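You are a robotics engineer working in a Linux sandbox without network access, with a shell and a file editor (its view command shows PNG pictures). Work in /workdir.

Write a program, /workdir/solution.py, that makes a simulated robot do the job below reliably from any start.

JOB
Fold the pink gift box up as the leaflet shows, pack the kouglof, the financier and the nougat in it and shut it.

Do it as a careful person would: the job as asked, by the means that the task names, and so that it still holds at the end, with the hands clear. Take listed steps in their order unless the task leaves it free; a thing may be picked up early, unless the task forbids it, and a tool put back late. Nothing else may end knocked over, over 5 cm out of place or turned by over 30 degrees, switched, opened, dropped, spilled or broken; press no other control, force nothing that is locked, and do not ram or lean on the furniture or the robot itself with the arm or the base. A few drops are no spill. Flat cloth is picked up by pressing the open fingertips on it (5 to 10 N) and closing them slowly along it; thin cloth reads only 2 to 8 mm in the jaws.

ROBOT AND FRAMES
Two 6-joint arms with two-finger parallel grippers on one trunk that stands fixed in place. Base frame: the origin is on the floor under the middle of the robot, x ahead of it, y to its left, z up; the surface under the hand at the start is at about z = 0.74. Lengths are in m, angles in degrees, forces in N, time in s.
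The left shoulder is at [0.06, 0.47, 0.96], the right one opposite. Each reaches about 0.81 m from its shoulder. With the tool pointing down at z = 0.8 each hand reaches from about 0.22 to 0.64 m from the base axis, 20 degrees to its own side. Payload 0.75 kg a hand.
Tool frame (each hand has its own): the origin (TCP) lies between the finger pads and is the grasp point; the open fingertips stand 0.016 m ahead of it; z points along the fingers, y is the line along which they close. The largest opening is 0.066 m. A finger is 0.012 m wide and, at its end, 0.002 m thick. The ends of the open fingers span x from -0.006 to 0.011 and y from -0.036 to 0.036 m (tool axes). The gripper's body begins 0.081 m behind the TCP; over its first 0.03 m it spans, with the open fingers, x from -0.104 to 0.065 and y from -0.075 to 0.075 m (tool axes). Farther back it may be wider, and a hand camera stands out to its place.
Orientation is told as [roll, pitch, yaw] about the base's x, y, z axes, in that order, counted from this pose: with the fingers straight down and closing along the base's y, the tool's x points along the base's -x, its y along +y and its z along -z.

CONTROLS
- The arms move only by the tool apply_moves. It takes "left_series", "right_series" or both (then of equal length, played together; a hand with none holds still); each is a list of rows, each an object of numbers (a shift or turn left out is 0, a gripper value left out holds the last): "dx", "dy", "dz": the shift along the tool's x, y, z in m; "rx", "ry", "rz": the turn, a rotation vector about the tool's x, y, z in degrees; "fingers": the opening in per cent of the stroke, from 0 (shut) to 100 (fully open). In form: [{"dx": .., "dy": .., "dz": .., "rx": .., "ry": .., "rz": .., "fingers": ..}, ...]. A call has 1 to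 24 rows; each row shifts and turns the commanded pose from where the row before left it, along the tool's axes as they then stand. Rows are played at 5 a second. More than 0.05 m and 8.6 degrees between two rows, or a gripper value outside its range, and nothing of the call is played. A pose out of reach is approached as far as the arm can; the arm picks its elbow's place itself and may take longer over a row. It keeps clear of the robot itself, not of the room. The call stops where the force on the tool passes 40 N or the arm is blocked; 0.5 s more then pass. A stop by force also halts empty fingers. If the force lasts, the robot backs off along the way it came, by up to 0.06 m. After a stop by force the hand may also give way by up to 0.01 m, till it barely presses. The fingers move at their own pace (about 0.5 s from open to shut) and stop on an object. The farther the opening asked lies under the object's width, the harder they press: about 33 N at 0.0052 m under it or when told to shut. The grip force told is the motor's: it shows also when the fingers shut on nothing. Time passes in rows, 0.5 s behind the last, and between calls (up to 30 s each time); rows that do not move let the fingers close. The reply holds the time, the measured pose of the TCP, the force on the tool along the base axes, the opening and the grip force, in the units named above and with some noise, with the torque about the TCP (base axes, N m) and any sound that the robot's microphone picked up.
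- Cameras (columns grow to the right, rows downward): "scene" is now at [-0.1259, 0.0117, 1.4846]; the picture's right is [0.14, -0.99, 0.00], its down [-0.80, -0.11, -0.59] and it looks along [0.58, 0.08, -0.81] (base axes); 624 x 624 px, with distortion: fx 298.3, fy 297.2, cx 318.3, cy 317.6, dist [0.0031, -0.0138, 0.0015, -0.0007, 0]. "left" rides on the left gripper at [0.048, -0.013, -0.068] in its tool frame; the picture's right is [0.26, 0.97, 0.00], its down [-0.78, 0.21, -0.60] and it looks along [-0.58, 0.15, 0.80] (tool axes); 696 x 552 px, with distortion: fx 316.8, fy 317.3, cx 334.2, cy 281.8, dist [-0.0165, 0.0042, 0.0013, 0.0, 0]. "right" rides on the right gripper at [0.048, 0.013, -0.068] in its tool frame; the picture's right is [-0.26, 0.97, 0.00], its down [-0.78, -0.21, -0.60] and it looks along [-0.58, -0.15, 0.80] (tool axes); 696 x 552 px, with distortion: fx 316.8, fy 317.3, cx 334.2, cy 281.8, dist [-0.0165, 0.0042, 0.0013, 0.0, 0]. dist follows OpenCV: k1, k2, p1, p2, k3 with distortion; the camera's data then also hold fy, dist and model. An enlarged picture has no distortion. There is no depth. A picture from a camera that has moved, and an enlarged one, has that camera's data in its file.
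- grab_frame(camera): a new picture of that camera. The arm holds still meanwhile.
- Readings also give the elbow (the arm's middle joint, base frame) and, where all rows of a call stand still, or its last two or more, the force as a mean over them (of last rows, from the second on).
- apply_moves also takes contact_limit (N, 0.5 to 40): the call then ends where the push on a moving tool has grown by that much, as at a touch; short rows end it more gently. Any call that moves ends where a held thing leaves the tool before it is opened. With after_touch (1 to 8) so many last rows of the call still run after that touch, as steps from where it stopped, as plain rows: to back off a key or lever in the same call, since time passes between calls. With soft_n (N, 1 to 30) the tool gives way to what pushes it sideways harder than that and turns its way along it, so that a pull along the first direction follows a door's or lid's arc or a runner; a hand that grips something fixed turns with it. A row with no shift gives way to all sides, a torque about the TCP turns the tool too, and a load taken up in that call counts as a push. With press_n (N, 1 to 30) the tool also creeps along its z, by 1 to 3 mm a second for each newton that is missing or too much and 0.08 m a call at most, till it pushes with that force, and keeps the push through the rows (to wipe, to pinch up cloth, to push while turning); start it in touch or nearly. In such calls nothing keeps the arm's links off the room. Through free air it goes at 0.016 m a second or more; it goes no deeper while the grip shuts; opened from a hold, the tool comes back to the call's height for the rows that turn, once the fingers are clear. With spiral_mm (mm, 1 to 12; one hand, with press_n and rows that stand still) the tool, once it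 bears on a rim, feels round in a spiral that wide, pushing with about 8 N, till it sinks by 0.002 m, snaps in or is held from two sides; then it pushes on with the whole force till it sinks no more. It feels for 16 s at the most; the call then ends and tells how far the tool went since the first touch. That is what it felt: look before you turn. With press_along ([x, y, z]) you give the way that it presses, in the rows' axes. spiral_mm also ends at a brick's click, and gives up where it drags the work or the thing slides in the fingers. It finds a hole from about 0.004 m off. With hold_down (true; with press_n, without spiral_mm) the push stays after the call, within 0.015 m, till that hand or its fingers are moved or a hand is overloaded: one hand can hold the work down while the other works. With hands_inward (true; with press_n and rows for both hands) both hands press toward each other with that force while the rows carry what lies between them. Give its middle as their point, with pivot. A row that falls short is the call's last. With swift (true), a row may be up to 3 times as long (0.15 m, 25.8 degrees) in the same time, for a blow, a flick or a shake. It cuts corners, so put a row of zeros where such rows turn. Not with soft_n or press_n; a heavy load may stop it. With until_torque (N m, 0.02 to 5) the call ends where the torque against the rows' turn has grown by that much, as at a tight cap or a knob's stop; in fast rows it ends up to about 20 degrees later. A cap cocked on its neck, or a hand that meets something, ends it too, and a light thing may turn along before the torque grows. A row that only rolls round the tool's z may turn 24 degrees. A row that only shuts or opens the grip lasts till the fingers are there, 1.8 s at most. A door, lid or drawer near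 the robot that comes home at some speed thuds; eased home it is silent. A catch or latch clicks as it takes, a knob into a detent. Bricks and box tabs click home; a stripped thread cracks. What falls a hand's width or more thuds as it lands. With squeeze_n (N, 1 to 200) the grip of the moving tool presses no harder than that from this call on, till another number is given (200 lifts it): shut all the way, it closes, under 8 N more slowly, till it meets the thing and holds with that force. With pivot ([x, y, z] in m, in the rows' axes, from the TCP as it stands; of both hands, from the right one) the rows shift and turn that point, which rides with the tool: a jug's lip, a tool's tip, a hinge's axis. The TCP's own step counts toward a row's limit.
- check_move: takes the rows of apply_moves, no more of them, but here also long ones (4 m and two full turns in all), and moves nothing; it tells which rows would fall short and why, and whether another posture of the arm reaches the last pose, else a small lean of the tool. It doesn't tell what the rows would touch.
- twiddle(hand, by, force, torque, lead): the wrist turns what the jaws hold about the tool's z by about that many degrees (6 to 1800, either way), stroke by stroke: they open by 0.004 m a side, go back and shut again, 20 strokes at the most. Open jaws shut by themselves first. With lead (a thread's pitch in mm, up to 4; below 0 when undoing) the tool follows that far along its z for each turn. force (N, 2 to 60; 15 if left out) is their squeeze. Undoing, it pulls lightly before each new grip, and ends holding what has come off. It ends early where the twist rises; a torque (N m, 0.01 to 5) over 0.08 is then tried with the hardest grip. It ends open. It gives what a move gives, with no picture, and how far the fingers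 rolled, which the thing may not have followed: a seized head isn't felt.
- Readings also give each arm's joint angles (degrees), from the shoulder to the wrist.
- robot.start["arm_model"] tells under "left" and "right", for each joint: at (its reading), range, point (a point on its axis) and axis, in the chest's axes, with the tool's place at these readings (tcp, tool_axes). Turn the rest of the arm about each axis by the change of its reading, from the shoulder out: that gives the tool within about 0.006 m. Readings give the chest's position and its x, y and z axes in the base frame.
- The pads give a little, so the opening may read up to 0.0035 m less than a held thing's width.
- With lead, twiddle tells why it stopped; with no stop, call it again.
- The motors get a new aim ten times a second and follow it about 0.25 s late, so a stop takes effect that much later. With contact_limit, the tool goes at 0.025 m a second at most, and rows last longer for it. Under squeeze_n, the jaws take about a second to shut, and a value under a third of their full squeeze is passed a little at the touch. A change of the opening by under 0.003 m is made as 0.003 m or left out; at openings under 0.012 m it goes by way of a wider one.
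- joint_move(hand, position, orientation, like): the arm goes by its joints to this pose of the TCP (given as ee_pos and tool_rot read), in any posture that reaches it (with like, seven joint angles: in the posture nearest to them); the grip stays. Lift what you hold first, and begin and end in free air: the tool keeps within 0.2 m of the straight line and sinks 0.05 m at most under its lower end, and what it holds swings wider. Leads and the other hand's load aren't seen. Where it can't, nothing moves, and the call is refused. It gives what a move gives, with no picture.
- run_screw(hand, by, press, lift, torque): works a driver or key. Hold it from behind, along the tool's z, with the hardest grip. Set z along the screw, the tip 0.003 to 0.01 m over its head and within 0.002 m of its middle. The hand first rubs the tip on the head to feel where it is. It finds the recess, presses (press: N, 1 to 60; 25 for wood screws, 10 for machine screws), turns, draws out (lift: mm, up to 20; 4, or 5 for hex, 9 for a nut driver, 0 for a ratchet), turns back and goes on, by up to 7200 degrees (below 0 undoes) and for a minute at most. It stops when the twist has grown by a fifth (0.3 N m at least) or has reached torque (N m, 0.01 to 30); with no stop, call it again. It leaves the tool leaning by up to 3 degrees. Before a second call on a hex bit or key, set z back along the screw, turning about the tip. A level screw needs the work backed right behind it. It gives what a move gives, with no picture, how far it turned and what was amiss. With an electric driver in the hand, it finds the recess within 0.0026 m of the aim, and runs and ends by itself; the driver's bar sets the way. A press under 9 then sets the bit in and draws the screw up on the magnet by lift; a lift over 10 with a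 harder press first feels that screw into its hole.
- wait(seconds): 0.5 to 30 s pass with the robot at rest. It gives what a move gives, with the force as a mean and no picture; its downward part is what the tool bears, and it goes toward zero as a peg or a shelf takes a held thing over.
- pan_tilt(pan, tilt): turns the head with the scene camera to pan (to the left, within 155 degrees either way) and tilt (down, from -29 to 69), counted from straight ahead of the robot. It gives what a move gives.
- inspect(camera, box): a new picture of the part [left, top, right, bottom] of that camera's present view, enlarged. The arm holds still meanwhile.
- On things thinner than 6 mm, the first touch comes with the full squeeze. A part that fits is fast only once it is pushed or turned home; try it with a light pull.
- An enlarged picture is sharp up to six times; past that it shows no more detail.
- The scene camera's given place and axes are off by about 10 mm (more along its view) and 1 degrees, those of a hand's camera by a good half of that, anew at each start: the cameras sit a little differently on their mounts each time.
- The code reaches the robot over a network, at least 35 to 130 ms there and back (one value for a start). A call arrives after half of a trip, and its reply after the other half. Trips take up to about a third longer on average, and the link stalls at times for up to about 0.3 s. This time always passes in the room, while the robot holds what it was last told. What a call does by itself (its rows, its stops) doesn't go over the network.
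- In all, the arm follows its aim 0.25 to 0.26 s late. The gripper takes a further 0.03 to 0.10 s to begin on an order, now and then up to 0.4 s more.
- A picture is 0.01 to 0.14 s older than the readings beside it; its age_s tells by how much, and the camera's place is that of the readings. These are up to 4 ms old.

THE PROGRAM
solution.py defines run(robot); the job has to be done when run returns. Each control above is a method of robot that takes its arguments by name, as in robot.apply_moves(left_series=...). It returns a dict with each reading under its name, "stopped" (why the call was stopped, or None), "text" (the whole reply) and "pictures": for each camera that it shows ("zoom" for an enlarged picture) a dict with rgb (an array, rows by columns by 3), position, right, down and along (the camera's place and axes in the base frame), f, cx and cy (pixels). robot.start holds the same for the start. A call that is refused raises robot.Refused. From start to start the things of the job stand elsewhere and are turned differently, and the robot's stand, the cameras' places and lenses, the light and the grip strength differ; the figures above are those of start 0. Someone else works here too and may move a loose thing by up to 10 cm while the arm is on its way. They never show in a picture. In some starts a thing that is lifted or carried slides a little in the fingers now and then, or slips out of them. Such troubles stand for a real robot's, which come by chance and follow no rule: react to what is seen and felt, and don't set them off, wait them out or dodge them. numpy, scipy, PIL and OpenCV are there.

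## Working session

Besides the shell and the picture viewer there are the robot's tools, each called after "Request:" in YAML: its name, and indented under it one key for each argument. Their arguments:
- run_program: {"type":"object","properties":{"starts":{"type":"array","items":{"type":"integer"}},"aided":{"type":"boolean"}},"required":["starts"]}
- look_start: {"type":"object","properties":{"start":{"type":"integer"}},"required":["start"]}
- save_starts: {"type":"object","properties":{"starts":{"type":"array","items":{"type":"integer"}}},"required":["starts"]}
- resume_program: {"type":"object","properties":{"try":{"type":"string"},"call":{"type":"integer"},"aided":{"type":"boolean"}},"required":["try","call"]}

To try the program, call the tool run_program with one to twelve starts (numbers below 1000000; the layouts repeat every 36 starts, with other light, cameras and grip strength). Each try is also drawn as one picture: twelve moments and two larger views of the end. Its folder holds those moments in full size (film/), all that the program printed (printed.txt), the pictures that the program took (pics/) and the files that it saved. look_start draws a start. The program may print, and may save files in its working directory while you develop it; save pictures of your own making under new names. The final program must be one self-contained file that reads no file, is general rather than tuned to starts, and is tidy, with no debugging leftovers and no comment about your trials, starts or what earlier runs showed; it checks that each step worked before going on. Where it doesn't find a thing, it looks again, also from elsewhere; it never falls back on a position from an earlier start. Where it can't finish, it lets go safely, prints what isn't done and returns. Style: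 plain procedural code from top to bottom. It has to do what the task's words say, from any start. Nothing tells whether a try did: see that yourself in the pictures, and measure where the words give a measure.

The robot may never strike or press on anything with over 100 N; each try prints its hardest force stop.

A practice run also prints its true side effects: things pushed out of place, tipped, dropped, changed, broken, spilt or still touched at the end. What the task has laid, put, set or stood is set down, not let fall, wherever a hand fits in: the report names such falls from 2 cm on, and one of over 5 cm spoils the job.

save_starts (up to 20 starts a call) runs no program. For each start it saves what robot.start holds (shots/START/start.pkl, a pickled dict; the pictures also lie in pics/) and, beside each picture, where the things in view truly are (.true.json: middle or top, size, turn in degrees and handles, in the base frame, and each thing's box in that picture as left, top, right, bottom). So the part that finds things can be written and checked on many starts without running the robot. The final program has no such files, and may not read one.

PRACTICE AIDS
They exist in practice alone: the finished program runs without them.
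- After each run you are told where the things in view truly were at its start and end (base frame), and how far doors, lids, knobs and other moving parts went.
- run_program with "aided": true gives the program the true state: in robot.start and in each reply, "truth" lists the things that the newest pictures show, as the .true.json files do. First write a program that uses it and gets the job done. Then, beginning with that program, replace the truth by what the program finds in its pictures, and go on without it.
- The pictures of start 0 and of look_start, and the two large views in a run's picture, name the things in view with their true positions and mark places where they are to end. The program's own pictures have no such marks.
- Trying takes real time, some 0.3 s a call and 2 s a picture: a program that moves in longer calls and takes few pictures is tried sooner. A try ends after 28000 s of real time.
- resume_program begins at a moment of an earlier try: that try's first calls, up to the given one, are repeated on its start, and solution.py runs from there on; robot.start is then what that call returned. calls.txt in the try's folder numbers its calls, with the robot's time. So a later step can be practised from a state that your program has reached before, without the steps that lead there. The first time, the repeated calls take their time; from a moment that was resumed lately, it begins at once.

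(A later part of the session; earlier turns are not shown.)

```bash
cd /workdir; cat src/a_base.py src/d_ops.py
```

```text
"""Fold the pink gift box, pack the three cakes in it and shut it.

Lengths are in mm, angles in degrees, forces in N.  A pose is a pair: the point
midway between the fingertips, and the tool's axes as the columns of a matrix.
The box frame has u to the right along the box, v toward the lid and z up.
"""
import itertools
import math
import re
from types import SimpleNamespace

import cv2
import numpy as np
from scipy.optimize import least_squares
from scipy.spatial import cKDTree
from scipy.spatial.transform import Rotation

X, Y, Z = np.eye(3)
HANDS = {"left": 1, "right": -1}
TABLE = 740.0
CARD = 3.0

state = SimpleNamespace()


class Trouble(Exception):
    """A step did not go as planned."""


# ---------------------------------------------------------------- geometry

def vec(*values):
    return np.array(values, float)


def unit(v):
    return np.asarray(v, float) / np.linalg.norm(v)


def sin(angle):
    return math.sin(math.radians(angle))


def cos(angle):
    return math.cos(math.radians(angle))


def wrap(angle, period=360):
    return (angle + period / 2) % period - period / 2


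def turn(axis, angle):
    """Rotation about a unit axis."""
    return cv2.Rodrigues(np.asarray(axis, float) * math.radians(angle))[0]


def rotation_vector(matrix):
    return Rotation.from_matrix(matrix).as_rotvec(degrees=True)


def tool_axes(shaft, closing):
    """Tool axes for a hand that stands along `shaft` from its tips and closes along `closing`."""
    z = -unit(shaft)
    y = unit(closing - z * (closing @ z))
    return np.column_stack([np.cross(y, z), y, z])


def direction(azimuth, tilt):
    """Unit vector that leans by `tilt` from the vertical toward `azimuth`."""
    return vec(sin(tilt) * cos(azimuth), sin(tilt) * sin(azimuth), cos(tilt))


# ---------------------------------------------------------------- arm model

UPPER_ARM, ELBOW_SET, FOREARM = math.hypot(300, 60), math.degrees(math.atan2(60, 300)), 300.0
WRIST_TO_TIPS = vec(3.5, 0, 215.7)
TCP_TO_TIPS = vec(3.5, 0, 16)
FLANGE = np.array([[0, 0, 1.0], [0, 1, 0], [-1, 0, 0]])
TOOL_DOWN = np.diag([-1.0, 1, -1])
JOINT_LOW = vec(-170, -100, 8, -165, 4, -172)
JOINT_HIGH = vec(170, 68, 172, 165, 123, 172)
STIFFNESS = vec(1500, 5300, 3500, 1000, 1200, 500)  # N mm per degree
FRICTION = vec(0.2, 0.5, 0.4, 0.15, 0.1, 0.3)       # degrees by which a moving joint trails
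OPEN = 66.0


def shoulder(hand):
    return vec(60, 470 * HANDS[hand], 960)


def chain(hand, q):
    """Pose of the tool, and a point on and the direction of each joint's axis."""
    side, base = HANDS[hand], shoulder(hand)
    waist = turn(Z, -side * q[0])
    elbow = base + waist @ turn(Y, q[1] + ELBOW_SET) @ Z * UPPER_ARM
    forearm = waist @ turn(Y, q[1] + q[2] - 90)
    wrist = elbow + forearm[:, 0] * FOREARM
    rolled = forearm @ turn(X, -side * q[3])
    bent = rolled @ turn(Y, q[4])
    axes = bent @ turn(X, -side * q[5]) @ FLANGE
    pivots = np.array([base, base, elbow, wrist, wrist, wrist])
    lines = np.array([-side * Z, waist[:, 1], waist[:, 1], -side * forearm[:, 0], rolled[:, 1], -side * bent[:, 0]])
    return (wrist + axes @ WRIST_TO_TIPS, axes), pivots, lines


def forward(hand, q):
    return chain(hand, q)[0]


def inverse(hand, pose):
    """Joint angles for a pose; NaN where the arm is too short."""
    side = HANDS[hand]
    wrist = pose[0] - pose[1] @ WRIST_TO_TIPS - shoulder(hand)
    cosine = (wrist @ wrist - UPPER_ARM ** 2 - FOREARM ** 2) / (2 * UPPER_ARM * FOREARM)
    if cosine > 1:
        return np.full(6, np.nan)
    azimuth, bend = math.degrees(math.atan2(wrist[1], wrist[0])), math.degrees(math.acos(cosine))
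    lean = math.degrees(math.atan2(math.hypot(*wrist[:2]), wrist[2])
                        - math.atan2(FOREARM * sin(bend), UPPER_ARM + FOREARM * cosine))
    m = (turn(Z, azimuth) @ turn(Y, lean + bend - 90)).T @ pose[1] @ FLANGE.T
    roll, pitch, spin = np.degrees([math.atan2(m[1, 0], -m[2, 0]), math.acos(np.clip(m[0, 0], -1, 1)),
                                    math.atan2(m[0, 1], m[0, 2])])
    return vec(-side * azimuth, lean - ELBOW_SET, bend + ELBOW_SET, -side * roll, pitch, -side * spin)


def reachable(hand, pose, margin=0.0):
    q = inverse(hand, pose) - state.arms[hand].offset
    return bool(np.all((q > JOINT_LOW + margin) & (q < JOINT_HIGH - margin)))


# ---------------------------------------------------------------- motion

def call(name, **arguments):
    reply = getattr(state.robot, name)(**arguments)
    if "left_ee_pos" in reply:
        state.reading = reply
    state.clicks += bool(re.search(r"heard:.*click", reply["text"]))
    return reply


def read_pose(hand):
    axes = Rotation.from_euler("xyz", state.reading[hand + "_tool_rot"], degrees=True).as_matrix() @ TOOL_DOWN
    return 1000 * np.array(state.reading[hand + "_ee_pos"]) + axes @ TCP_TO_TIPS, axes


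def read_joints(hand):
    return inverse(hand, read_pose(hand))


def actual(hand):
    """Where the tool really is: the readings corrected by the calibration."""
    return forward(hand, read_joints(hand) + state.arms[hand].offset)


def force(hand):
    return np.array(state.reading[hand + "_ft_force"])


def gap(hand):
    return 1000 * state.reading[hand + "_finger_gap"]


def new_arm(hand):
    """offset: true minus read joint angles; sag: read minus commanded; way: each joint's last direction."""
    return SimpleNamespace(offset=np.zeros(6), sag=np.zeros(6), way=np.zeros(6), command=read_pose(hand),
                           aim=read_pose(hand), joints=read_joints(hand), push=np.zeros(3), opening=OPEN)


def key(point, axes, opening=None, push=(0, 0, 0)):
    """A waypoint: a pose, the opening there, and the force that the tips are to exert there."""
    return SimpleNamespace(pose=(np.asarray(point, float), axes), opening=opening, push=np.asarray(push, float))


def between(a, b, share):
    twist = rotation_vector(a[1].T @ b[1])
    return a[0] + (b[0] - a[0]) * share, a[1] @ turn(twist, share)


def distance(a, b, step, angle):
    """The number of rows that it takes from pose a to pose b."""
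    return max(np.linalg.norm(b[0] - a[0]) / step, np.linalg.norm(rotation_vector(a[1].T @ b[1])) / angle)


def interpolate(hand, keys, step, angle):
    arm = state.arms[hand]
    last, rows = key(*arm.aim, arm.opening, arm.push), []
    for k in keys:
        opening = last.opening if k.opening is None else k.opening
        count = max(1, math.ceil(max(distance(last.pose, k.pose, step, angle), abs(opening - last.opening) / 25,
                                     np.linalg.norm(k.push - last.push) / 5) - 1e-6))
        for share in np.arange(1, count + 1) / count:
            rows.append(key(*between(last.pose, k.pose, share), last.opening + (opening - last.opening) * share,
                            last.push + (k.push - last.push) * share))
        last = rows[-1]
    return rows


def compensate(hand, row):
    """The pose to command so that the soft, sticky joints come to this row and exert its force."""
    arm = state.arms[hand]
    if not reachable(hand, row.pose):
        raise Trouble("the %s arm does not reach %s" % (hand, np.round(row.pose[0])))
    q = inverse(hand, row.pose)
    _, pivots, lines = chain(hand, q)
    give = np.cross(lines, row.pose[0] - pivots) @ row.push / STIFFNESS
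    change = q - arm.joints + give - getattr(arm, "give", 0)
    arm.way = np.clip(arm.way + change / 0.06, -1, 1)
    arm.joints, arm.give, arm.aim, arm.push, arm.opening = q, give, row.pose, row.push, row.opening
    return forward(hand, q - arm.offset - arm.sag + arm.way * FRICTION + give)


def series(hand, commands):
    arm, rows = state.arms[hand], []
    for (point, axes), opening in commands:
        start, frame = arm.command
        shift = frame.T @ (point - start - (axes - frame) @ TCP_TO_TIPS) / 1000
        values = [*shift, *rotation_vector(frame.T @ axes), np.clip(100 * opening / OPEN, 0, 100)]
        rows.append(dict(zip(("dx", "dy", "dz", "rx", "ry", "rz", "fingers"), map(float, values))))
        arm.command = point, axes
    return rows


def in_short_steps(commands):
    """The commands, each a pose and an opening for each hand, with more between those that lie too far apart."""
    last, result = {hand: state.arms[hand].command for hand in commands[0]}, []
    for command in commands:
        parts = max(1, math.ceil(max(distance(last[hand], pose, 46, 8.2) for hand, (pose, _) in command.items())))
        result += [{hand: (between(last[hand], pose, part / parts), opening) for hand, (pose, opening) in command.items()}
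                   for part in range(1, parts + 1)]
        last = {hand: pose for hand, (pose, _) in command.items()}
    return result


def resume_from_here(hand):
    arm = state.arms[hand]
    arm.command, arm.aim, arm.push, arm.give = read_pose(hand), actual(hand), np.zeros(3), 0
    arm.joints, arm.way = inverse(hand, arm.aim), np.zeros(6)


def play(paths, **options):
    """Play rows, given for one hand or both, in calls of at most 24."""
    for hand, rows in paths.items():
        for row in rows:
            if not reachable(hand, row.pose):
                raise Trouble("the %s arm does not reach %s" % (hand, np.round(row.pose[0])))
    queue = [{hand: (compensate(hand, row), row.opening) for hand, rows in paths.items() for row in rows[i:i + 1] or rows[-1:]}
             for i in range(max(map(len, paths.values())))]
    while queue:
        queue = in_short_steps(queue)
        idle = {hand: (arm.command, arm.opening) for hand, arm in state.arms.items()}
        rows = {hand + "_series": series(hand, [command[hand] for command in queue[:24]]) for hand in queue[0]}
        stopped = call("apply_moves", **rows, **options)["stopped"]
        if not stopped:
            queue = queue[24:]
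            continue
        row = re.search(r"row (\d+).*held thing left", stopped)
        if state.carrying or not row:
            for hand in HANDS:
                resume_from_here(hand)
            raise Trouble("a move was stopped: " + stopped)
        # Card that slides off a finger is no mishap: both hands take up their commands again.
        for hand, arm in state.arms.items():
            arm.command = read_pose(hand)
        queue = [{**idle, **command} for command in queue[int(row.group(1)) - 1:]]


def move(hand, *keys, step=30.0, angle=7.0, **options):
    """Go through waypoints on straight lines, by at most `step` and `angle` a row."""
    play({hand: interpolate(hand, keys, step, angle)}, **options)


def joint_rows(hand, first, last):
    """Rows that go from one waypoint to another by the joints, which is safe from the wrist's limits."""
    start, end = inverse(hand, first.pose), inverse(hand, last.pose)
    probes = [forward(hand, start + (end - start) * share) for share in np.linspace(0, 1, 9)]
    count = math.ceil(8 * max(distance(a, b, 36, 7.2) for a, b in zip(probes, probes[1:])) - 1e-3)
    opening = state.arms[hand].opening if last.opening is None else last.opening
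    return [key(*forward(hand, start + (end - start) * i / count), opening) for i in range(1, count + 1)]


def here(hand):
    arm = state.arms[hand]
    return key(*arm.aim, arm.opening)


def swing(hand, goal):
    if not reachable(hand, goal.pose):
        raise Trouble("the %s arm does not reach %s" % (hand, np.round(goal.pose[0])))
    return joint_rows(hand, here(hand), goal) or [goal]


def settle(hand, tolerance=1.2, bearing=np.zeros(3)):
    """Learn how the joints sag here, and make up for it, except in the direction in which the tips bear on something."""
    arm = state.arms[hand]
    for _ in range(3):
        point, axes = actual(hand)
        point = point - bearing * ((point - arm.aim[0]) @ bearing)
        if np.linalg.norm(point - arm.aim[0]) < tolerance:
            return
        reached = inverse(hand, (point, axes))
        arm.sag = arm.sag + reached - arm.joints
        arm.joints = reached
        play({hand: [key(*arm.aim, arm.opening, arm.push)] * 2})


# ---------------------------------------------------------------- touching the box

TIP_HALF_WIDTH = 6.25


def stance(azimuth, tilt, camera):
    """Tool axes in the box frame: the shaft leans by `tilt` toward `azimuth`, and the camera is toward the azimuth `camera`."""
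    shaft = along(*direction(azimuth, tilt))
    return tool_axes(shaft, np.cross(-shaft, along(*direction(camera, 90))))


def backed(goal, length=0, height=0):
    """The waypoint drawn back along the tool and lifted."""
    return key(goal.pose[0] - goal.pose[1][:, 2] * length + Z * height, goal.pose[1], goal.opening)


def arrive(hand, goal, length=0, height=90):
    """Go to a waypoint at the box; unless the box is held, see first that it is still in its place."""
    travel(hand, backed(goal, length, height))
    if not state.holds:
        before = place()
        look()
        if spread_of(place() - before) > 10:
            raise Trouble("the box has been moved")
    move(hand, goal, step=20)
    settle(hand)


def lean(hand, newtons, drop=0):
    """Make the fingertips press down with this force."""
    arm = state.arms[hand]
    for _ in range(6):
        move(hand, key(arm.aim[0] - Z * drop, arm.aim[1], None, Z * (2 - newtons)), step=4)
        missing = newtons - (force(hand)[2] - arm.idle)
        if -0.3 * newtons < missing < 0.2 * newtons:
            return
        drop = 3 if missing > 0.8 * newtons else missing / 9
    if missing > 0.5 * newtons:
        raise Trouble("the %s hand finds no hold" % hand)


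def insist(hand, limit=12):
    """Push harder until the hand, held back by the card, has come to its waypoint."""
    arm = state.arms[hand]
    (point, axes), push, extra = arm.aim, arm.push, 0
    for _ in range(3):
        short = (point - actual(hand)[0]) @ unit(push)
        if short < 1 or extra == limit:
            return
        extra = min(limit, extra + 1.2 * short)
        move(hand, key(point + extra * unit(push), axes, None, push), step=4)


def touching(point, axes):
    """The waypoint at which the shut fingertips just touch a point from above."""
    return key(point + Z * TIP_HALF_WIDTH * abs(axes[2, 0]), axes, 0)


def press(hand, touch, newtons):
    """Set the shut fingertips down and lean on them."""
    arrive(hand, backed(touch, 0, 8), 70, 10)
    state.arms[hand].idle = force(hand)[2]
    state.holds[hand] = None
    lean(hand, newtons, 8)


def clear_hands():
    """Let go of the box and take both hands aside."""
    for hand in list(state.holds):
        move(hand, backed(here(hand), 0, 14), step=7)
        del state.holds[hand]
        move(hand, backed(here(hand), 65, 15))
    for hand in sorted(HANDS, key=lambda hand: -state.arms[hand].aim[0][2]):
        if distance(state.arms[hand].aim, park_key(hand).pose, 10, 10) > 1:
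            travel(hand, park_key(hand))


def hold(hand, u, v, newtons, azimuths, tilts, cameras):
    """Press the box on the table at a point of its floor, so that the other hand can work."""
    if state.holds.get(hand) == (u, v):
        return
    clear_hands()
    look()

    def plan(*how):
        touch = touching(at(u, v, CARD), stance(*how))
        return [backed(touch, 0, 3), backed(touch, 70, 18)]

    press(hand, touching(at(u, v, CARD), stance(*easiest(hand, plan, azimuths, tilts, cameras))), newtons)
    state.holds[hand] = u, v
    look()


def drag(way):
    """Slide the box along a way under the fingertips that press on it."""
    way = np.concatenate([np.linspace(a, b, 2 + int(spread_of(b - a) / 11))[1:] for a, b in zip(way, way[1:])])
    paths = {}
    for hand in state.holds:
        arm = state.arms[hand]
        start, load = key((*actual(hand)[0][:2], arm.aim[0][2]), arm.aim[1], 0), arm.push * Z
        track = [start] + [carried(start, place(), stop) for stop in way]
        paths[hand] = [key(*b.pose, 0, load - 0.48 * load[2] * unit(b.pose[0] - a.pose[0] + 1e-6 * X))
                       for a, b in zip(track, track[1:])]
        paths[hand] += [paths[hand][-1], key(*track[-1].pose, 0, load)]
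    play(paths)
    state.box.update(zip(("x", "y", "yaw"), way[-1]))
    look()


def slide(goal, spots):
    """Slide the box to a new place; `spots` gives, for each hand that is to press on it, the points (u, v) to choose from."""
    clear_hands()
    look()
    way = route(goal)
    for hand, points in spots.items():
        def touch(point, azimuth, tilt, camera):
            return touching(at(*point, CARD), stance(azimuth if hand == "right" else 180 - azimuth, tilt, camera))

        def plan(*how):
            return [backed(touch(*how), 70, 18)] + [carried(backed(touch(*how), 0, 3), place(), stop) for stop in way[::4]]

        tilts = (30, 40, 20, 46) if hand == "right" else (15, 25, 5)
        press(hand, touch(*easiest(hand, plan, points, (-20, 10, -45, 35), tilts, (-90, 90), moving=True)), 22)
    look()
    drag(np.r_[[place()], way[1:]])
    if len(spots) > 1 and spread_of(goal - place()) > 22:
        drag(np.array([place(), goal]))
    clear_hands()
    look()


def crease_frame(name, offset, camera, side=0, spin=0):
    """A function that gives waypoints in a plane across the crease between the floor and a wall.

    It takes a point (outward, up) from the crease, the elevation of the hand's shaft
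    over the outward direction, and which tip is there: -1 inner, 1 outer, 0 both.
    The shaft leans out of that plane by `side`, toward the side where the camera is.
    """
    panel = PANELS[name]
    outward, aside = along(*panel.outward), along(*direction(camera, 90))
    origin = at(*(panel.hinge[:2] + np.abs(panel.outward[1::-1]) * offset), CARD / 2)
    sign = np.sign(tool_axes(Z, outward)[:, 0] @ aside)

    def waypoint(place, elevation, opening, tip=0, push=(0, 0), width=None):
        shaft = outward * cos(elevation) + Z * sin(elevation)
        across = outward * sin(elevation) - Z * cos(elevation)
        point = (origin + outward * place[0] + Z * place[1] - across * tip * (width or opening) / 2
                 + shaft * TIP_HALF_WIDTH * abs(sin(side)))
        return key(point, tool_axes(shaft * cos(side) + aside * sin(side), sign * across) @ turn(Z, spin), opening,
                   outward * push[0] + Z * push[1])

    return waypoint


def polar(radius, angle):
    return radius * vec(cos(angle), sin(angle))


def steps(start, end, size):
    return np.linspace(start, end, math.ceil(abs(end - start) / size) + 1)[1:]


def chain_point(*links):
    """The end of a chain of panels, each given by its length and its angle to the one before."""
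    return sum(polar(length, angle) for (length, _), angle in zip(links, np.cumsum([a for _, a in links])))


def rest(seconds):
    call("wait", seconds=seconds)
```

```bash
cd /workdir; cat src/e_fold.py
```

```text
# ---------------------------------------------------------------- folding

LID_PARTS = ("lid", "flap", "left wing", "right wing")


def level(hand, w, reach):
    """Press both open fingertips down, the outer one on the table; return the elevation and depth at which both bear."""
    def outer_share():
        axis = np.cross(w((1, 0), 90, 0).pose[0] - w((0, 0), 90, 0).pose[0], Z)
        return 1000 * np.array(state.reading[hand + "_moment"]) @ axis / (OPEN / 2)

    arrive(hand, w((reach, 8), 86, OPEN, 1))
    idle, depth = outer_share(), -2
    move(hand, *[w((reach, 0.5), 86, OPEN, 1, (0, -n)) for n in (0, 3, 6, 9, 12, 14, 16, 18)], step=3)
    for elevation in np.arange(86, 91, 0.5):
        move(hand, w((reach, -1.5 - depth), elevation, OPEN, 1, (0, -20)), step=3)
        if outer_share() - idle < -0.4 * force(hand)[2] < -6:
            break
        depth += np.clip((23 - force(hand)[2]) / 4, 0, 2) - (force(hand)[2] > 32)
    return elevation, depth


def scoop(hand, w, hinge, width, top, squeeze=18):
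    """Pinch a flat panel between its edge and the card behind its crease, and tip it up."""
    heel = hinge + width + 5 - OPEN
    span = hinge + width - heel
    elevation, depth = level(hand, w, heel + OPEN)
    move(hand, *[w((heel, 1.5 - depth), elevation, span - 12, -1, (0, -21), span)] * 4, step=2, squeeze_n=squeeze)
    for elevation in np.arange(94, 91 + top, 4):
        move(hand, w((heel, 2 - depth), elevation, span - 14, -1, (0, -21), span - 2), angle=3)
        if gap(hand) < span - 12:
            break
        depth += np.clip((24 - force(hand)[2]) / 8, -1, 1)
    else:
        rest(4)
    held = gap(hand)
    move(hand, w((heel, 2), elevation, held, -1), w((heel, 9), elevation, OPEN, -1, width=held), squeeze_n=200)
    move(hand, w((heel, 30), elevation, OPEN, -1), w((heel, 50), 90, OPEN, -1))


def tip_up(hand, name, frame, hinge, width, top=40):
    """Scoop a flat panel so that its edge stays off the table; `frame` gives the crease's frame."""
    scoop(hand, crease_frame(*frame), hinge, width, top)
    state.box[name] = 20
    look({name: (0, 36)})


def lift_lid():
    """Hook the flap's edge, pinch the lid and swing it up, which sets the back wall well off the table."""
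    w, flap = crease_frame("back", 0, 180), state.box["flap"]
    edge = chain_point((157.5, 0), (51.8, flap))

    def hooked(share):
        elevation = 78 - 25 * share
        tip = chain_point((57.8, 28 * share), (99.7, 20 * share), (51.8, flap + 6 * share))
        return w(tip - polar(edge[1] + 8 * share, elevation), elevation, OPEN, 1, (-2, 0.5))

    def pinched(back, lid, opening, newtons=0, reach=83, tip=0):
        point = chain_point((57.8, back), (reach, lid)) + polar(1.5 * tip, back + lid - 90)
        return w(point, back + lid, opening, tip, polar(newtons, back + lid + 90))

    arrive("left", w((edge[0] + 10, 4), 78, OPEN, 1), 0, 45)
    move("left", w((edge[0] + 8, 0), 78, OPEN, 1), w((edge[0] - 4, 0), 78, OPEN, 1, (-2, 0)), step=4)
    move("left", *[hooked(share) for share in steps(0, 1, 0.05)])
    move("left", pinched(28, 20, OPEN, 2, 113, 1), pinched(28, 20, OPEN, 2, 83, 1), step=8)
    move("left", pinched(28, 20, 3, 0, 83, 1), *[pinched(28, 20, 0)] * 3)
    if gap("left") < 0.8:
        raise Trouble("the lid is not between the fingers")
    move("left", *[pinched(back, lid, 0, newtons, 97) for back, lid, newtons in ((60, 14, 3), (80, 12, 4), (100, 10, 5))],
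         step=12, angle=5)
    rest(4)
    move("left", pinched(75, 5, 0, 1, 97), pinched(50, 4, 0, 0, 97), step=20)
    move("left", pinched(50, 4, 50, 0, 97), w(polar(228, 52), 62, 50))
    state.box.update(back=48, lid=5)
    look({"back": (0, 75), "lid": (-15, 30), "flap": (0, 36)})


def overfold_back():
    """Reach in behind the lid, down to the back wall, and push that wall over."""
    w, back = crease_frame("back", 0, 180), max(state.box["back"], 46)
    entry = min(48, state.box["back"] + 0.7 * state.box["lid"] - 4)

    def behind(radius, angle, elevation, newtons=0, frame=w):
        return frame(polar(radius, angle) + polar(3.5, angle - 90), elevation, 45, -1, polar(newtons, angle + 90))

    def plan(offset, elevation):
        aside = crease_frame("back", offset, 180)
        return [behind(228, entry + 4, elevation + 2, 0, aside), behind(226, entry, elevation, 0, aside),
                behind(192, entry, elevation - 2, 0, aside), behind(165, 62, 60, 1), behind(135, 74, 56, 2)]

    keys = plan(*easiest("left", plan, (0, -30), (64, 70, 76), ignore=LID_PARTS))
    travel("left", keys[0])
    move("left", *keys[1:], behind(110, 78, 52, 2), w(polar(57.8, back) + (9, 28), 52, 40, -1), step=20)
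    move("left", w(polar(57.8, back) + (5, 5), 52, 40, -1), behind(47, back + 10, 54, 3), step=6)
    move("left", *[behind(46, a, np.interp(a, (60, 95, 147), (55, 58, 63)), np.interp(a, (60, 95, 147), (4, 5, 12)))
                   for a in steps(back + 10, 147, 5)], step=5)
    insist("left")
    rest(11)
    move("left", behind(50, 120, 60, 3), behind(50, 95, 58), behind(55, 75, 55), step=10)
    move("left", backed(here("left"), 130))
    state.box.update({"back": 86, "lid": -24, "flap": 14, "left back ear": -21, "right back ear": -21})
    look({"back": (30, 100), "lid": (-45, 15), "flap": (-10, 36), "left back ear": (-45, 0), "right back ear": (-45, 0)})


def fold_front():
    """Hook the front wall's edge with the outer finger and fold the wall over."""
    start = state.box["front"]

    def plan(offset, side):
        w = crease_frame("front", offset, 0, side)

        def hooked(angle):
            depth = np.interp(angle, (20, 50), (start, 15))
            tip = polar(57.3, angle) - polar(depth, 78) if angle < 78 else polar(57.3 - depth, angle)
            return w(tip + polar(1.5, angle - 90), np.interp(angle, (90, 145), (78, 66)),
                     np.interp(angle, (50, 90), (OPEN, 40)), 1,
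                     polar(np.interp(angle, (20, 45, 90, 147), (3, 4, 6, 9)), max(angle, 55) + 90))

        entry = [w((66, 5), 78, OPEN, 1), w((64, 0), 78, OPEN, 1, (0, -1)), w((52, 0), 78, OPEN, 1, (-2, 0))]
        return (entry if start < 40 else [hooked(start - 20)] * 3) + [hooked(angle) for angle in steps(start, 147, 4)]

    keys = plan(*easiest("left", lambda *how: plan(*how)[::4], (55, 45, 35), (-8, 0, -16, 8, -24), ignore=["front"]))
    arrive("left", keys[0], 0, 70)
    move("left", *keys[1:3], step=3)
    move("left", *keys[3:], step=5)
    insist("left")
    rest(11)
    move("left", *[key(*k.pose, k.opening) for k in keys[-2:-18:-3]])
    move("left", backed(here("left"), 40))
    state.box.update({"front": 87, "left front ear": -14, "right front ear": -14})
    look({"front": (0, 100)})


def fold_ear(hand, wall):
    """Poke an ear round into the box with the shut fingertips.

    The hand leans away from the ear, since a push on its upper edge would tilt the wall and jam the ear on the floor.
    """
    name, out, front = hand + " " + wall + " ear", -HANDS[hand], 1 if wall == "front" else -1
    start = state.box[name]

    def behind(angle, how, clear=0, newtons=0):
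        axes, shift = placements({**state.box, name: angle})[name]
        azimuth, swerve, tilt, camera = how
        azimuth = front * (swerve * angle / 140 - azimuth)
        return key(shift + axes @ vec(out * 141, -front * 68, -4 - clear),
                   stance(azimuth if out > 0 else 180 - azimuth, tilt, camera), 0, axes[:, 2] * newtons)

    def only_tips_touch(how):
        face = behind(0, how, 0, 1)
        x, y, z = face.push @ face.pose[1]
        return z > 0.31 * abs(x) + 0.2 * abs(y)

    stances = itertools.product((25, 40, 55), (40, 70), (30, 38, 46), range(0, 360, 45))
    how, = easiest(hand, lambda how: [behind(start, how, 17)] + [behind(angle, how) for angle in (50, 100, 140)],
                   list(filter(only_tips_touch, stances)), ignore=[name])
    arrive(hand, behind(start, how, 17), 60, 0)
    move(hand, *[behind(a, how, 0, np.interp(a, (0, 140), (1, 3))) for a in steps(start, 140, 8)], step=6)
    rest(9)
    move(hand, *[behind(a, how) for a in steps(140, 85, 12)], behind(80, how, 8))
    move(hand, backed(here(hand), 60))
    state.box[name] = 85
    look({wall: (55, 100), name: (-30, 115)})


def side_frame(hand, plan, spins=(0,)):
    """The frame across a side wall's crease in which the hand has most room for plan(frame)."""
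    def frame(camera, lean, spin):
        return crease_frame(hand + " outer", -4 - lean / 3, camera, -lean * np.sign(camera), spin)

    strip = [hand + part for part in (" outer", " top", " inner", " front ear", " back ear")]
    return frame(*easiest(hand, lambda *how: plan(frame(*how)), (90, -90), (8, 0, 16, 24, -8), spins, ignore=strip))


def raise_side(hand):
    """Hook the side strip's end with the outer finger and bend the strip up."""
    edge = chain_point((65, 0), (55.8, state.box[hand + " inner"]))[0]

    def plan(w):
        return [w((edge + 9, 4), 66, OPEN, 1), w((edge + 7, 0), 66, OPEN, 1), w((edge - 9, 0), 66, OPEN, 1, (-2, 0))] + [
            w(polar(radius, angle), 66 - angle / 6, np.interp(angle, (35, 80), (OPEN, 45)), 1, polar(3, max(angle, 50) + 90))
            for radius, angle in ((104, 8), (95, 20), (85, 35), (76, 50), (72, 65), (72, 80), (72, 91))]

    w = side_frame(hand, plan)
    keys = plan(w)
    arrive(hand, keys[0], 0, 60)
    move(hand, *keys[1:], step=6)
    rest(5)
    move(hand, w(polar(72, 70), 53, 45, 1), w(polar(80, 42), 55, 45, 1), step=10)
    move(hand, backed(here(hand), 70))
    state.box.update({hand + " outer": 38, hand + " top": 1, hand + " inner": 38})
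    look({hand + " outer": (0, 60), hand + " inner": (0, 70)})


def square_walls(hand):
    """Press on both ears' edges and draw them together, which pulls the front and back walls upright."""
    def plan(azimuth, tilt, camera):
        axes = stance(azimuth, tilt, camera)
        return [key(at(-HANDS[hand] * 106.5, 0, z), axes, opening, -Z * newtons) for z, opening, newtons in
                ((68, 64, 0), (56, 64, 0), (54, 64, 10), (52, 54, 12), (49, 44, 12), (45, 32, 12), (42, 24, 12))]

    keys = plan(*easiest(hand, plan, (0, 180), (0, 8, 16), (0, 180), ignore=[hand + " front ear", hand + " back ear"]))
    arrive(hand, keys[0], 0, 50)
    move(hand, *[k for k in keys[1:] for _ in range(2)], step=3)
    rest(3)
    move(hand, backed(here(hand), 0, 25), backed(here(hand), 0, 75), step=15)
    state.box.update(front=89, back=87)
    look({"front": (70, 100), "back": (70, 100)})


def crease_top(hand):
    """Stand a side wall up, and fold its narrow top down with the ends of the shut fingers."""
    outer, top = state.box[hand + " outer"], state.box[hand + " top"]

    def plan(w):
        def behind(angle, newtons):
            return w(polar(np.interp(angle, (outer, 92), (63, 68.5)), angle) - polar(6.25, 136), 46, 0, 0, polar(newtons, angle + 90))

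        def pressed(angle, elevation, newtons, heading):
            return w(vec(-1, 58.1) + polar(6.9, 90 + angle) + polar(1.6, elevation) + polar(1, elevation - 90), elevation, 0, 0,
                     polar(newtons, heading))

        return [behind(outer - 12, 0), *[behind(angle, 3) for angle in np.linspace(outer, 92, 4)],
                *[pressed(max(top, angle), *how) for angle, *how in ((0, 46, 10, 220), (15, 46, 22, 222), (35, 55, 26, 230),
                                                                     (60, 72, 26, 246), (85, 88, 27, 258), (103, 104, 28, 264))]]

    w = side_frame(hand, plan, (90, -90, 60, -60))
    keys = plan(w)
    arrive(hand, keys[0], 50, 0)
    move(hand, *keys[1:5], step=6)
    settle(hand, 1.2, along(1, 0, 0))
    for k in keys[5:]:
        move(hand, k, k, step=3, angle=3)
    insist(hand, 4)
    rest(6)
    move(hand, w((-5, 63), 100, 0), w((10, 100), 84, 0), step=10)
    state.box.update({hand + " outer": 55, hand + " top": 55})
    look({hand + " outer": (20, 85), hand + " top": (0, 80)})


def roll_over(hand):
    """Roll a side wall's inner half over the ears, squeeze it until its tab is over the slot, and drag it down."""
    def plan(w):
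        def rolled(angle, reach, elevation):
            tip = vec(-6, 59) + polar(reach, angle) + polar(1.5, angle - 90)
            return w(tip, elevation, (1 - tip[0]) / sin(elevation), -1, polar(3, angle + 90) - (4, 0))

        return [w((62, 30), 42, OPEN, 1), *[w(polar(48, a), 42, OPEN, 1, polar(2.5, a + 90)) for a in (48, 68)],
                w((1, 46), 46, 60, 1, (-4, 0)),
                *[rolled(*how) for how in ((180, 28, 55), (200, 28, 60), (220, 30, 68), (235, 32, 79), (245, 35, 88))],
                w((1.5, 24), 90, 22, 1, (-2, 0))]

    w = side_frame(hand, plan)
    keys = plan(w)
    arrive(hand, keys[0], 50, 0)
    move(hand, *keys[1:], step=5, angle=4)
    move(hand, *[w((1.5, 24), 90, opening, 1) for opening in (16, 12) for _ in range(2)], *[w((-3.5, 24), 90, 0)] * 4, squeeze_n=16)
    move(hand, *[w((-3.5, 24), 90, 0, 0, (0, -newtons)) for newtons in (8, 16, 22, 26, 26, 26)])
    move(hand, w((-3.5, 24), 90, 0, 0, (0, -8)), w((-3.5, 24), 90, 14), w((-3.5, 24), 90, 26), w((-3.5, 80), 90, 26), squeeze_n=200)
    state.box.update({hand + " outer": 90, hand + " top": 75, hand + " inner": 105})


def click_home(hand):
    """Press on a side wall's top until its tab is in the slot."""
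    def plan(w):
        return [w((-6, 72), 86, 0), w((-6, 62), 86, 0), *[w((-6, 58), 86, 0, 0, (0, -n)) for n in (8, 16, 22, 22)]]

    w = side_frame(hand, plan, (90, -90, 60, -60))
    keys = plan(w)
    arrive(hand, keys[0], 30, 0)
    move(hand, *keys[1:], step=3)
    move(hand, keys[1], w((0, 100), 80, 0), step=12)
    state.box.update({hand + " top": 88, hand + " inner": 92})
    look({hand + " outer": (40, 100)})


def wing_frame(hand, slant, sign):
    """A function that gives waypoints at a wing's crease, for a hand that slants from that crease by `slant`.

    It takes the front fingertip's place (outward, forward), the angle by which the jaws are turned
    forward about the crease, and the opening.
    """
    out = -HANDS[hand]
    axes, shift = placements(state.box)["lid"]
    origin, outward, upward, ahead = shift + axes @ vec(out * 97.3, 168, CARD / 2), out * axes[:, 0], axes[:, 1], axes[:, 2]

    def waypoint(place, angle, opening, push=(0, 0)):
        along_jaws, across = outward * cos(angle) + ahead * sin(angle), ahead * cos(angle) - outward * sin(angle)
        return key(origin + outward * place[0] + ahead * place[1] - across * opening / 2,
                   tool_axes(along_jaws * sin(slant) + upward * cos(slant), sign * across), opening,
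                   outward * push[0] + ahead * push[1])

    return waypoint


def bend_wing(hand):
    """Take a wing of the lid loosely between the fingers and turn it forward, as far as the arm reaches."""
    start = state.box[hand + " wing"]

    def plan(top, *how):
        w = wing_frame(hand, *how)

        def straddled(angle, opening):
            return w(polar(16, angle) + polar(opening / 2, angle + 90), angle, opening)

        return [straddled(start, 44), *[straddled(angle, 8) for angle in (start, *steps(start, top, 12))],
                straddled(0.7 * top, 8), straddled(0.57 * top, 30)]

    how = easiest(hand, plan, (92, 80), (45, 35, 60), (1, -1), ignore=[hand + " wing"])
    keys = plan(*how)
    arrive(hand, keys[0], 60, 0)
    move(hand, *keys[1:-2], step=8)
    rest(2)
    move(hand, *keys[-2:], backed(keys[-1], 60))
    state.box[hand + " wing"] = 0.6 * (how[0] - 17)
    look({hand + " wing": (0, 80)})


def pinch_wing(hand):
    """Roll a bent wing over onto the lid and pinch it there, so that it stays folded."""
    start = state.box[hand + " wing"]

    def plan(*how):
        w = wing_frame(hand, *how)

        def rolled(angle, reach):
            tip = polar(reach, angle) + polar(1.5, angle - 90) + (4, 0)
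            return w(tip, 0, tip[1] + 2.5, polar(3, angle + 90) * (1, 0))

        return [w((58, 10), 0, 14), w((38, 12), 0, 14.5), rolled(start, 33),
                *[rolled(angle, 35) for angle in steps(start, 160, 15)], w((-32, 1), 0, 2)]

    keys = plan(*easiest(hand, plan, (60, 50, 70, 40), (1, -1), ignore=[hand + " wing", "lid"]))
    arrive(hand, keys[0], 40, 0)
    move(hand, *keys[1:6], step=6)
    move(hand, *keys[6:], step=6, squeeze_n=12)
    rest(8)
    move(hand, *[key(*k.pose, k.opening) for k in keys[-2:-8:-1]], backed(keys[-7], 70), squeeze_n=200)
    state.box[hand + " wing"] = 100
    look({hand + " wing": (0, 125)})


def bend_flap(hand):
    """Take the lid's flap loosely between the fingers and turn it forward."""
    lid, start = state.box["back"] + state.box["lid"], state.box["flap"]

    def plan(offset, camera, side):
        w = crease_frame("back", offset, camera, side)

        def straddled(leaning, angle, opening):
            return w(vec(0, 57.8) + chain_point((99.7, leaning), (16, angle)), leaning + angle, opening)

        return [straddled(lid, start, 44), straddled(lid, start, 8),
                *[straddled(np.interp(angle, (start, 75), (lid, 42)), angle, 8) for angle in steps(start, 108, 12)],
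                straddled(55, 72, 8), straddled(62, 58, 30)]

    keys = plan(*easiest(hand, plan, (10, -20, -50), (180, 0), (0, 15, -15), ignore=LID_PARTS))
    arrive(hand, keys[0], 60, 0)
    move(hand, *keys[1:6], step=8)
    move(hand, *keys[6:-2], step=8)
    rest(2)
    move(hand, *keys[-2:], backed(keys[-1], 60))
    state.box.update(lid=-25, flap=47)
    look({"lid": (-50, 10), "flap": (0, 80)})
```

```bash
cd /workdir/src; cat f_pack.py g_job.py
```

```text
# ---------------------------------------------------------------- carrying, packing and shutting

PLACES = {"financier": (-53, 11), "kouglof": (-2, 13), "nougat": (51, 15)}
LIKENESS = {"financier": 0.8, "kouglof": 0.6, "nougat": 0.84}


def grip(hand, newtons):
    """Shut the fingers gently until they hold what is between them."""
    state.arms[hand].opening = 0
    move(hand, *[here(hand)] * 4, squeeze_n=newtons)


def carry(goal):
    """Pinch the front wall and slide the box to a new place."""
    clear_hands()
    look()
    way = route(goal)

    def plan(u, tilt, camera):
        pinch = key(at(u, -51.5 - 32 * cos(state.box["front"]), 32), stance(180, tilt, camera), 0)
        return [backed(pinch, 0, 55)] + [carried(pinch, place(), stop) for stop in way[::2]]

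    keys = plan(*easiest("left", plan, (-40, 40), (0, 15), (180, 0), ignore=["front"], moving=True))[1:]
    arrive("left", key(*keys[0].pose, 34), 0, 55)
    grip("left", 12)
    if gap("left") < 0.8:
        raise Trouble("the front wall is not between the fingers")
    move("left", *keys[1:], keys[-1], step=12, angle=4)
    state.box.update(zip(("x", "y", "yaw"), goal))
    move("left", *[key(*keys[-1].pose, 24)] * 2, key(keys[-1].pose[0] + Z * 70, keys[-1].pose[1], 24), squeeze_n=200)
    clear_hands()
    look()


def inside_box(foot):
    """Whether a cake's foot is on the box's floor."""
    u, v, _ = (foot - at(0, 0, 0)) @ turn(Z, state.box["yaw"])
    return abs(u) < 95 and abs(v) < 48


def find_cake(name):
    """Look for a cake with the head camera: where it was last seen, on the dish, and then all around."""
    centre = state.dish.mean(0)
    last = state.cakes[name].foot if name in state.cakes else centre
    around = [(vec(x, y, 0), 120) for x in (340, 540) for y in (-300, -100, 100, 300)]
    for near, reach in ((last, 110), (centre, 130), (at(0, 0, 0), 120), *around):
        near = vec(*near[:2], DISH_TOP)
        view = close_up(rectangle(near, 2 * reach, 2 * reach, 0), 40)
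        cake = match_cake(view, name, match_cake(view, name, near, reach).foot, 8)
        if cake.quality > LIKENESS[name]:
            state.cakes[name] = cake
            return cake
    raise Trouble("the %s is not in sight" % name)


def cake_points(name):
    cake, (length, width, height) = state.cakes[name], CAKES[name]
    points = np.concatenate([filled(cake.foot + Z * z, length, width, cake.yaw, 6) for z in (height / 2, height)])
    return points[np.hypot(*(points - cake.foot).T[:2]) < (24 if name == "kouglof" else 40)]


def cake_key(foot, azimuth, tilt, flip, opening):
    """The waypoint at which the fingers are around a cake that stands on `foot`."""
    shaft = direction(azimuth, tilt)
    return key(foot + Z * (4 + TIP_HALF_WIDTH * sin(tilt)) - 7 * shaft * (1, 1, 0),
               tool_axes(shaft, flip * direction(azimuth + 90, 90)), opening)


def plan_cake(name):
    """The waypoints at the cake and at its place in the box that leave the hand most room."""
    cake, width, cloud = state.cakes[name], CAKES[name][1], box_points()
    others = np.concatenate([cake_points(other) for other in state.cakes if other != name] + [np.zeros((0, 3))])

    def best(point, azimuths, tilt, flip, openings):
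        keys = [cake_key(point, azimuth, tilt, flip, min(OPEN, width + more)) for azimuth in azimuths for more in openings]
        costs = [strain("right", [k, backed(k, 0, 35), backed(k, 0, 70)], cloud, 12)
                 + 8 * max(0, 5 - distance_to_hand(k, others)) ** 2 - k.opening for k in keys]
        return min(costs), keys[int(np.argmin(costs))]

    grips = cake.yaw + np.arange(0, 360, {"financier": 180, "kouglof": 30, "nougat": 90}[name])
    options = [(a + b + tilt / 2, taken, given) for tilt in range(6, 39, 4) for flip in (1, -1)
               for a, taken in [best(cake.foot, grips, tilt, flip, (20, 14, 9))]
               for b, given in [best(at(*PLACES[name], CARD + 1), state.box["yaw"] + vec(-90, -80, -100, -70), tilt, flip, (7,))]]
    return min(options, key=lambda option: option[0])[1:]


def hover_over(name):
    """Bring the right hand over a cake, going by its own camera; return the waypoints for taking and for giving."""
    for _ in range(3):
        taken, given = plan_cake(name)
        travel("right", backed(key(*taken.pose, OPEN), 0, 50))
        settle("right")
        view, planned = photograph("right"), state.cakes[name]
        for other, known in state.cakes.items():
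            near = match_cake(view, other, known.foot, 14)
            far = match_cake(view, other, match_cake(view, other, known.foot, 110).foot, 8)
            cake = near if near.quality > far.quality - 0.1 else far
            if cake.quality > LIKENESS[other] - 0.12 * (cake is near):
                state.cakes[other] = cake
        if state.cakes[name] is planned:
            raise Trouble("the %s is not under the hand" % name)
        if np.linalg.norm(state.cakes[name].foot - planned.foot) < 15:
            return plan_cake(name)
    raise Trouble("the %s does not keep its place" % name)


def pack(name):
    """Take a cake and set it down in the box."""
    hand, width = "right", CAKES[name][1]
    taken, given = hover_over(name)
    travel(hand, backed(taken, 0, 35))
    settle(hand)
    move(hand, taken, step=12)
    settle(hand)
    move(hand, *[key(*taken.pose, width + 8)] * 2)
    grip(hand, 2.5)
    if gap(hand) < width - 8:
        raise Trouble("the %s is not between the fingers" % name)
    state.carrying = True
    move(hand, backed(here(hand), 0, 45), step=12)
    travel(hand, backed(key(*given.pose, 0), 0, 76))
    settle(hand)
    move(hand, backed(key(*given.pose, 0), 0, 8), step=12)
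    settle(hand)
    move(hand, key(*given.pose), step=4)
    state.carrying = False
    move(hand, given, given, given, backed(given, 0, 76), step=15, squeeze_n=200)
    state.cakes[name].foot = at(*PLACES[name], CARD + 1)


def hold_wall():
    """Press the box on the table at the top of its right wall, clear of the lid's way."""
    if state.holds.get("right") == "wall":
        return
    clear_hands()
    look()
    point = at(100, -15, 61)
    how = easiest("right", lambda *how: [key(point + Z * 5, stance(*how), 0)], (0, -15), (50, 56, 44), (0, 180),
                  folds={"lid": 20}, ignore=["right top", "right outer", "right inner", "right wing"])
    press("right", touching(point, stance(*how)), 20)
    state.holds["right"] = "wall"
    look()


def shut_lid():
    """Bring the lid down by its flap, which the front fingertip steers in behind the front wall."""
    lid, flap = state.box["back"] + state.box["lid"] - 90, state.box["flap"]

    def plan(offset, side, camera):
        w = crease_frame("back", offset, 180, side, camera)

        def on_flap(lid, flap, elevation, newtons=0, clear=0):
            point = vec(0, 57.8) + chain_point((99.7, 90 + lid), (36, flap)) + polar(1.5 + clear, lid + flap)
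            return w(point, elevation, 60, -1, polar(newtons, 265 + lid))

        def on_lid(lid, reach, newtons):
            return w(vec(0, 57.8) + polar(reach, 90 + lid) + polar(1.5, lid), 92, 60, 1, (0, -newtons))

        way = ((0, flap + 12, 80, 2), (15, 88, 82, 5), (30, 106, 85, 6), (45, 117, 88, 7))
        return [on_flap(lid, flap, 80, 0, 6), *[on_flap(*how) for how in way if how[0] > lid],
                on_flap(55, 122, 92, 8), on_flap(60, 121, 95, 8), on_flap(65, 117, 97, 8),
                on_lid(74, 44, 7), on_lid(82, 48, 8), on_lid(89, 49, 8)]

    keys = plan(*easiest("left", plan, (50, 40, 30), (8, 0, 16), (180, 0), ignore=[*LID_PARTS, "front"]))
    arrive("left", keys[0], 50, 0)
    move("left", *keys[1:-5], step=6)
    move("left", *keys[-5:-2], step=4)
    move("right", backed(here("right"), 20, 6), backed(here("right"), 60, 20), step=8)
    state.holds.clear()
    move("left", *keys[-2:], keys[-1], step=4)
    move("left", backed(here("left"), 0, 40), step=10)
    state.box.update(lid=88, flap=92)
    clear_hands()
    look({"lid": (0, 93)})


def press_lid():
    """Press the lid home at its front edge."""
    def touch(*how):
        return touching(at(0, -38, 60), stance(*how))

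    press("left", touch(*easiest("left", lambda *how: [backed(touch(*how), 0, 3)], (180,), (8, 16), (180, 0, 90))), 10)
    rest(3)
    clear_hands()
    look({"lid": (0, 93)})


# ---------------------------------------------------------------- the job

def withdraw():
    """After a mishap: let go of whatever the fingers pinch, and back both hands out."""
    state.carrying = False
    for hand in sorted(HANDS, key=lambda hand: hand in state.holds):
        start = here(hand)
        if hand in state.holds or start.pose[0][2] > TABLE + 230:
            continue
        start.opening = max(start.opening, min(OPEN, gap(hand) + 10) if gap(hand) > 0.8 else 0)
        for way_out in (backed(start, 70, 15), backed(start, 30, 60), backed(start, 50)):
            try:
                move(hand, start, start, way_out, step=10, squeeze_n=200)
                break
            except Trouble:
                start = here(hand)
    clear_hands()


def keep_place():
    """Bring the box to the place chosen for the present work, unless it is there or its lid is down."""
    for _ in range(3):
        walled = state.box["front"] > 60
        if state.station is None or state.box["lid"] > 35 or spread_of(state.station - place()) < (20 if walled else 33):
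            return
        if walled:
            carry(state.station)
        elif state.box["back"] > 15:
            slide(state.station, {"right": [(150, 0), (135, -20), (85, -20)], "left": [(-85, 0), (-30, -5)]})
        else:
            slide(state.station, {"right": [(150, 0), (125, 75), (85, -20), (70, 130)], "left": [(-60, 60), (-85, 0), (-60, 130)]})


def work_at(wish, weights=(2, 1, 12), brink=65):
    """Choose the box's place for the next steps, as near to a wished one as there is room."""
    state.station = station(vec(max(wish[0], min(state.front_edge + brink, 400)), *wish[1:]), weights, brink)


def achieve(what, done, step, hinges=None, tries=3):
    """Repeat a step until its result shows.  `hinges` gives the ranges of those that a mishap may leave anywhere."""
    for _ in range(tries):
        if done():
            return
        try:
            keep_place()
            step()
        except Trouble as trouble:
            print("While %s: %s." % (what, trouble))
            withdraw()
            look(hinges)
    if not done():
        raise Trouble(what + " did not work")


def bent(name, angle):
    return lambda: state.box[name] > angle


def get_ready():
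    """Calibrate both hands and survey the table."""
    calibrate("left")
    survey_table()
    state.front_edge = min(c[:, 0].min() for c in corners(state.box))
    if np.hypot(*(at(150, 0, 0) - shoulder("right"))[:2]) > 660 or at(150, 0, 0)[0] < 240:
        goal = station(vec(310, 180, state.box["yaw"]), (1, 1, 50))
        achieve("drawing the blank nearer", lambda: np.hypot(*(goal - place())[:2]) < 30, lambda: slide(goal, {"left": [(0, 35)]}))
    calibrate("right")


def raise_back():
    def hold_floor():
        hold("right", 85, -20, 25, (-15, 0, -30), (46, 40), (-90,))

    def tip_flap():
        hold_floor()
        tip_up("left", "flap", ("back", -20, 180), 157.5, 51.8)

    def lift():
        achieve("tipping the flap up", bent("flap", 11), tip_flap, {"flap": (0, 36)}, 5)
        hold_floor()
        lift_lid()

    def overfold():
        hold_floor()
        overfold_back()

    state.station = station(vec(np.clip(state.leaflet - 295, 275, 310), 205, -62), (2, 1, 15))
    hinges = {"back": (0, 100), "lid": (-45, 90), "flap": (-25, 36)}
    achieve("lifting the lid", bent("back", 28), lift, hinges)
    achieve("folding the back wall", bent("back", 76), overfold, hinges)


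def raise_front():
    def hold_floor():
        hold("right", 135, 5, 27, (-15, 0, -30), (30, 36, 42, 47), (-90,))

    def fold():
        hold_floor()
        fold_front()

    state.station = station(vec(380, 160, -107), (4, 1, 4))
    for name, frame, *how in (("right inner", ("right outer", -28, -90, 16), 65, 55.8),
                              ("left inner", ("left outer", -28, -90, 16), 65, 55.8),
                              ("front", ("front", -95, 180, 16), 0, 57.3, 36)):
        achieve("tipping the %s wall up" % name, bent(name, 11), lambda: tip_up("left", name, frame, *how), {name: (0, 36)}, 5)
    achieve("folding the front wall", bent("front", 76), fold, {"front": (0, 100)})


def raise_strip(hand):
    """Turn both ears of one side in and bend that side's strip up."""
    def held(step, *how):
        if hand == "right":
            hold("left", -30, 0, 25, (-90, 180, -135), (8, 14, 20), (0,))
        else:
            hold("right", 30, 0, 25, (0, -45, -90), (8, 14, 20, 26), (180, 0, -90, 90))
        step(hand, *how)

    for wall in ("front", "back"):
        name = "%s %s ear" % (hand, wall)
        achieve("folding the " + name, bent(name, 66), lambda: held(fold_ear, wall), {name: (-30, 105)})
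    achieve("raising the %s side" % hand, bent(hand + " outer", 22), lambda: held(raise_side),
            {hand + " outer": (0, 60), hand + " inner": (0, 70)})


def hold_beside(hand):
    """Hold the box so that this hand can work at its side wall."""
    if hand == "right":
        hold("left", -65, -10, 22, (-135, -90, 180), (14, 8, 20), (0, 45, 90, -45))
    else:
        hold("right", 50, -5, 22, (0, -25, -45), (8, 14, 20), (90, 180, -90))


def lock_side(hand):
    """Roll a side wall over the ears until its tab clicks into the floor."""
    def lock():
        if min(state.box["front"], state.box["back"]) < 86:
            clear_hands()
            square_walls(hand)
        hold_beside(hand)
        crease_top(hand)
        roll_over(hand)
        click_home(hand)

    clicks = state.clicks
    achieve("locking the %s wall" % hand, lambda: state.clicks > clicks and state.box[hand + " outer"] > 82, lock,
            {hand + " outer": (20, 100), hand + " top": (0, 100), hand + " inner": (20, 120)})


def fold_wing(hand):
    def fold():
        if hand == "right":
            hold("left", -20, -8, 22, (-135, 180, -90), (8, 14, 0), (180, 90, 0, -90))
        else:
            hold_beside(hand)
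        if state.box[hand + " wing"] < 25:
            bend_wing(hand)
        pinch_wing(hand)

    achieve("folding the %s wing" % hand, bent(hand + " wing", 84), fold, {hand + " wing": (0, 125)})


def pack_cakes():
    def packed():
        clear_hands()
        return all([inside_box(find_cake(name).foot) for name in CAKES])

    def pack_the_rest():
        for name in CAKES:
            if not inside_box(state.cakes[name].foot):
                pack(name)

    state.cakes, obstacles, state.obstacles = {}, state.obstacles, state.fixtures
    achieve("packing the cakes", packed, pack_the_rest, tries=6)
    state.obstacles = obstacles


def shut_box():
    def shut():
        hold_wall()
        achieve("bending the flap", bent("flap", 36), lambda: (hold_wall(), bend_flap("left")), hinges)
        hold_wall()
        shut_lid()

    hinges = {"lid": (-50, 93), "flap": (0, 100)}
    achieve("shutting the lid", bent("lid", 80), shut, hinges)
    press_lid()


def run(robot):
    try:
        begin(robot)
        get_ready()
        raise_back()
        raise_front()
        work_at((365, 140, -93))
        raise_strip("right")
        work_at((330, 110, -81))
        lock_side("right")
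        work_at((330, 110, -97))
        raise_strip("left")
        lock_side("left")
        fold_wing("left")
        fold_wing("right")
        work_at((315, 50, -42), (1.5, 1.5, 1.5), 35)
        pack_cakes()
        work_at((335, 110, -85))
        shut_box()
    except Trouble as trouble:
        print("The job is not done: %s." % trouble)
        withdraw()
```

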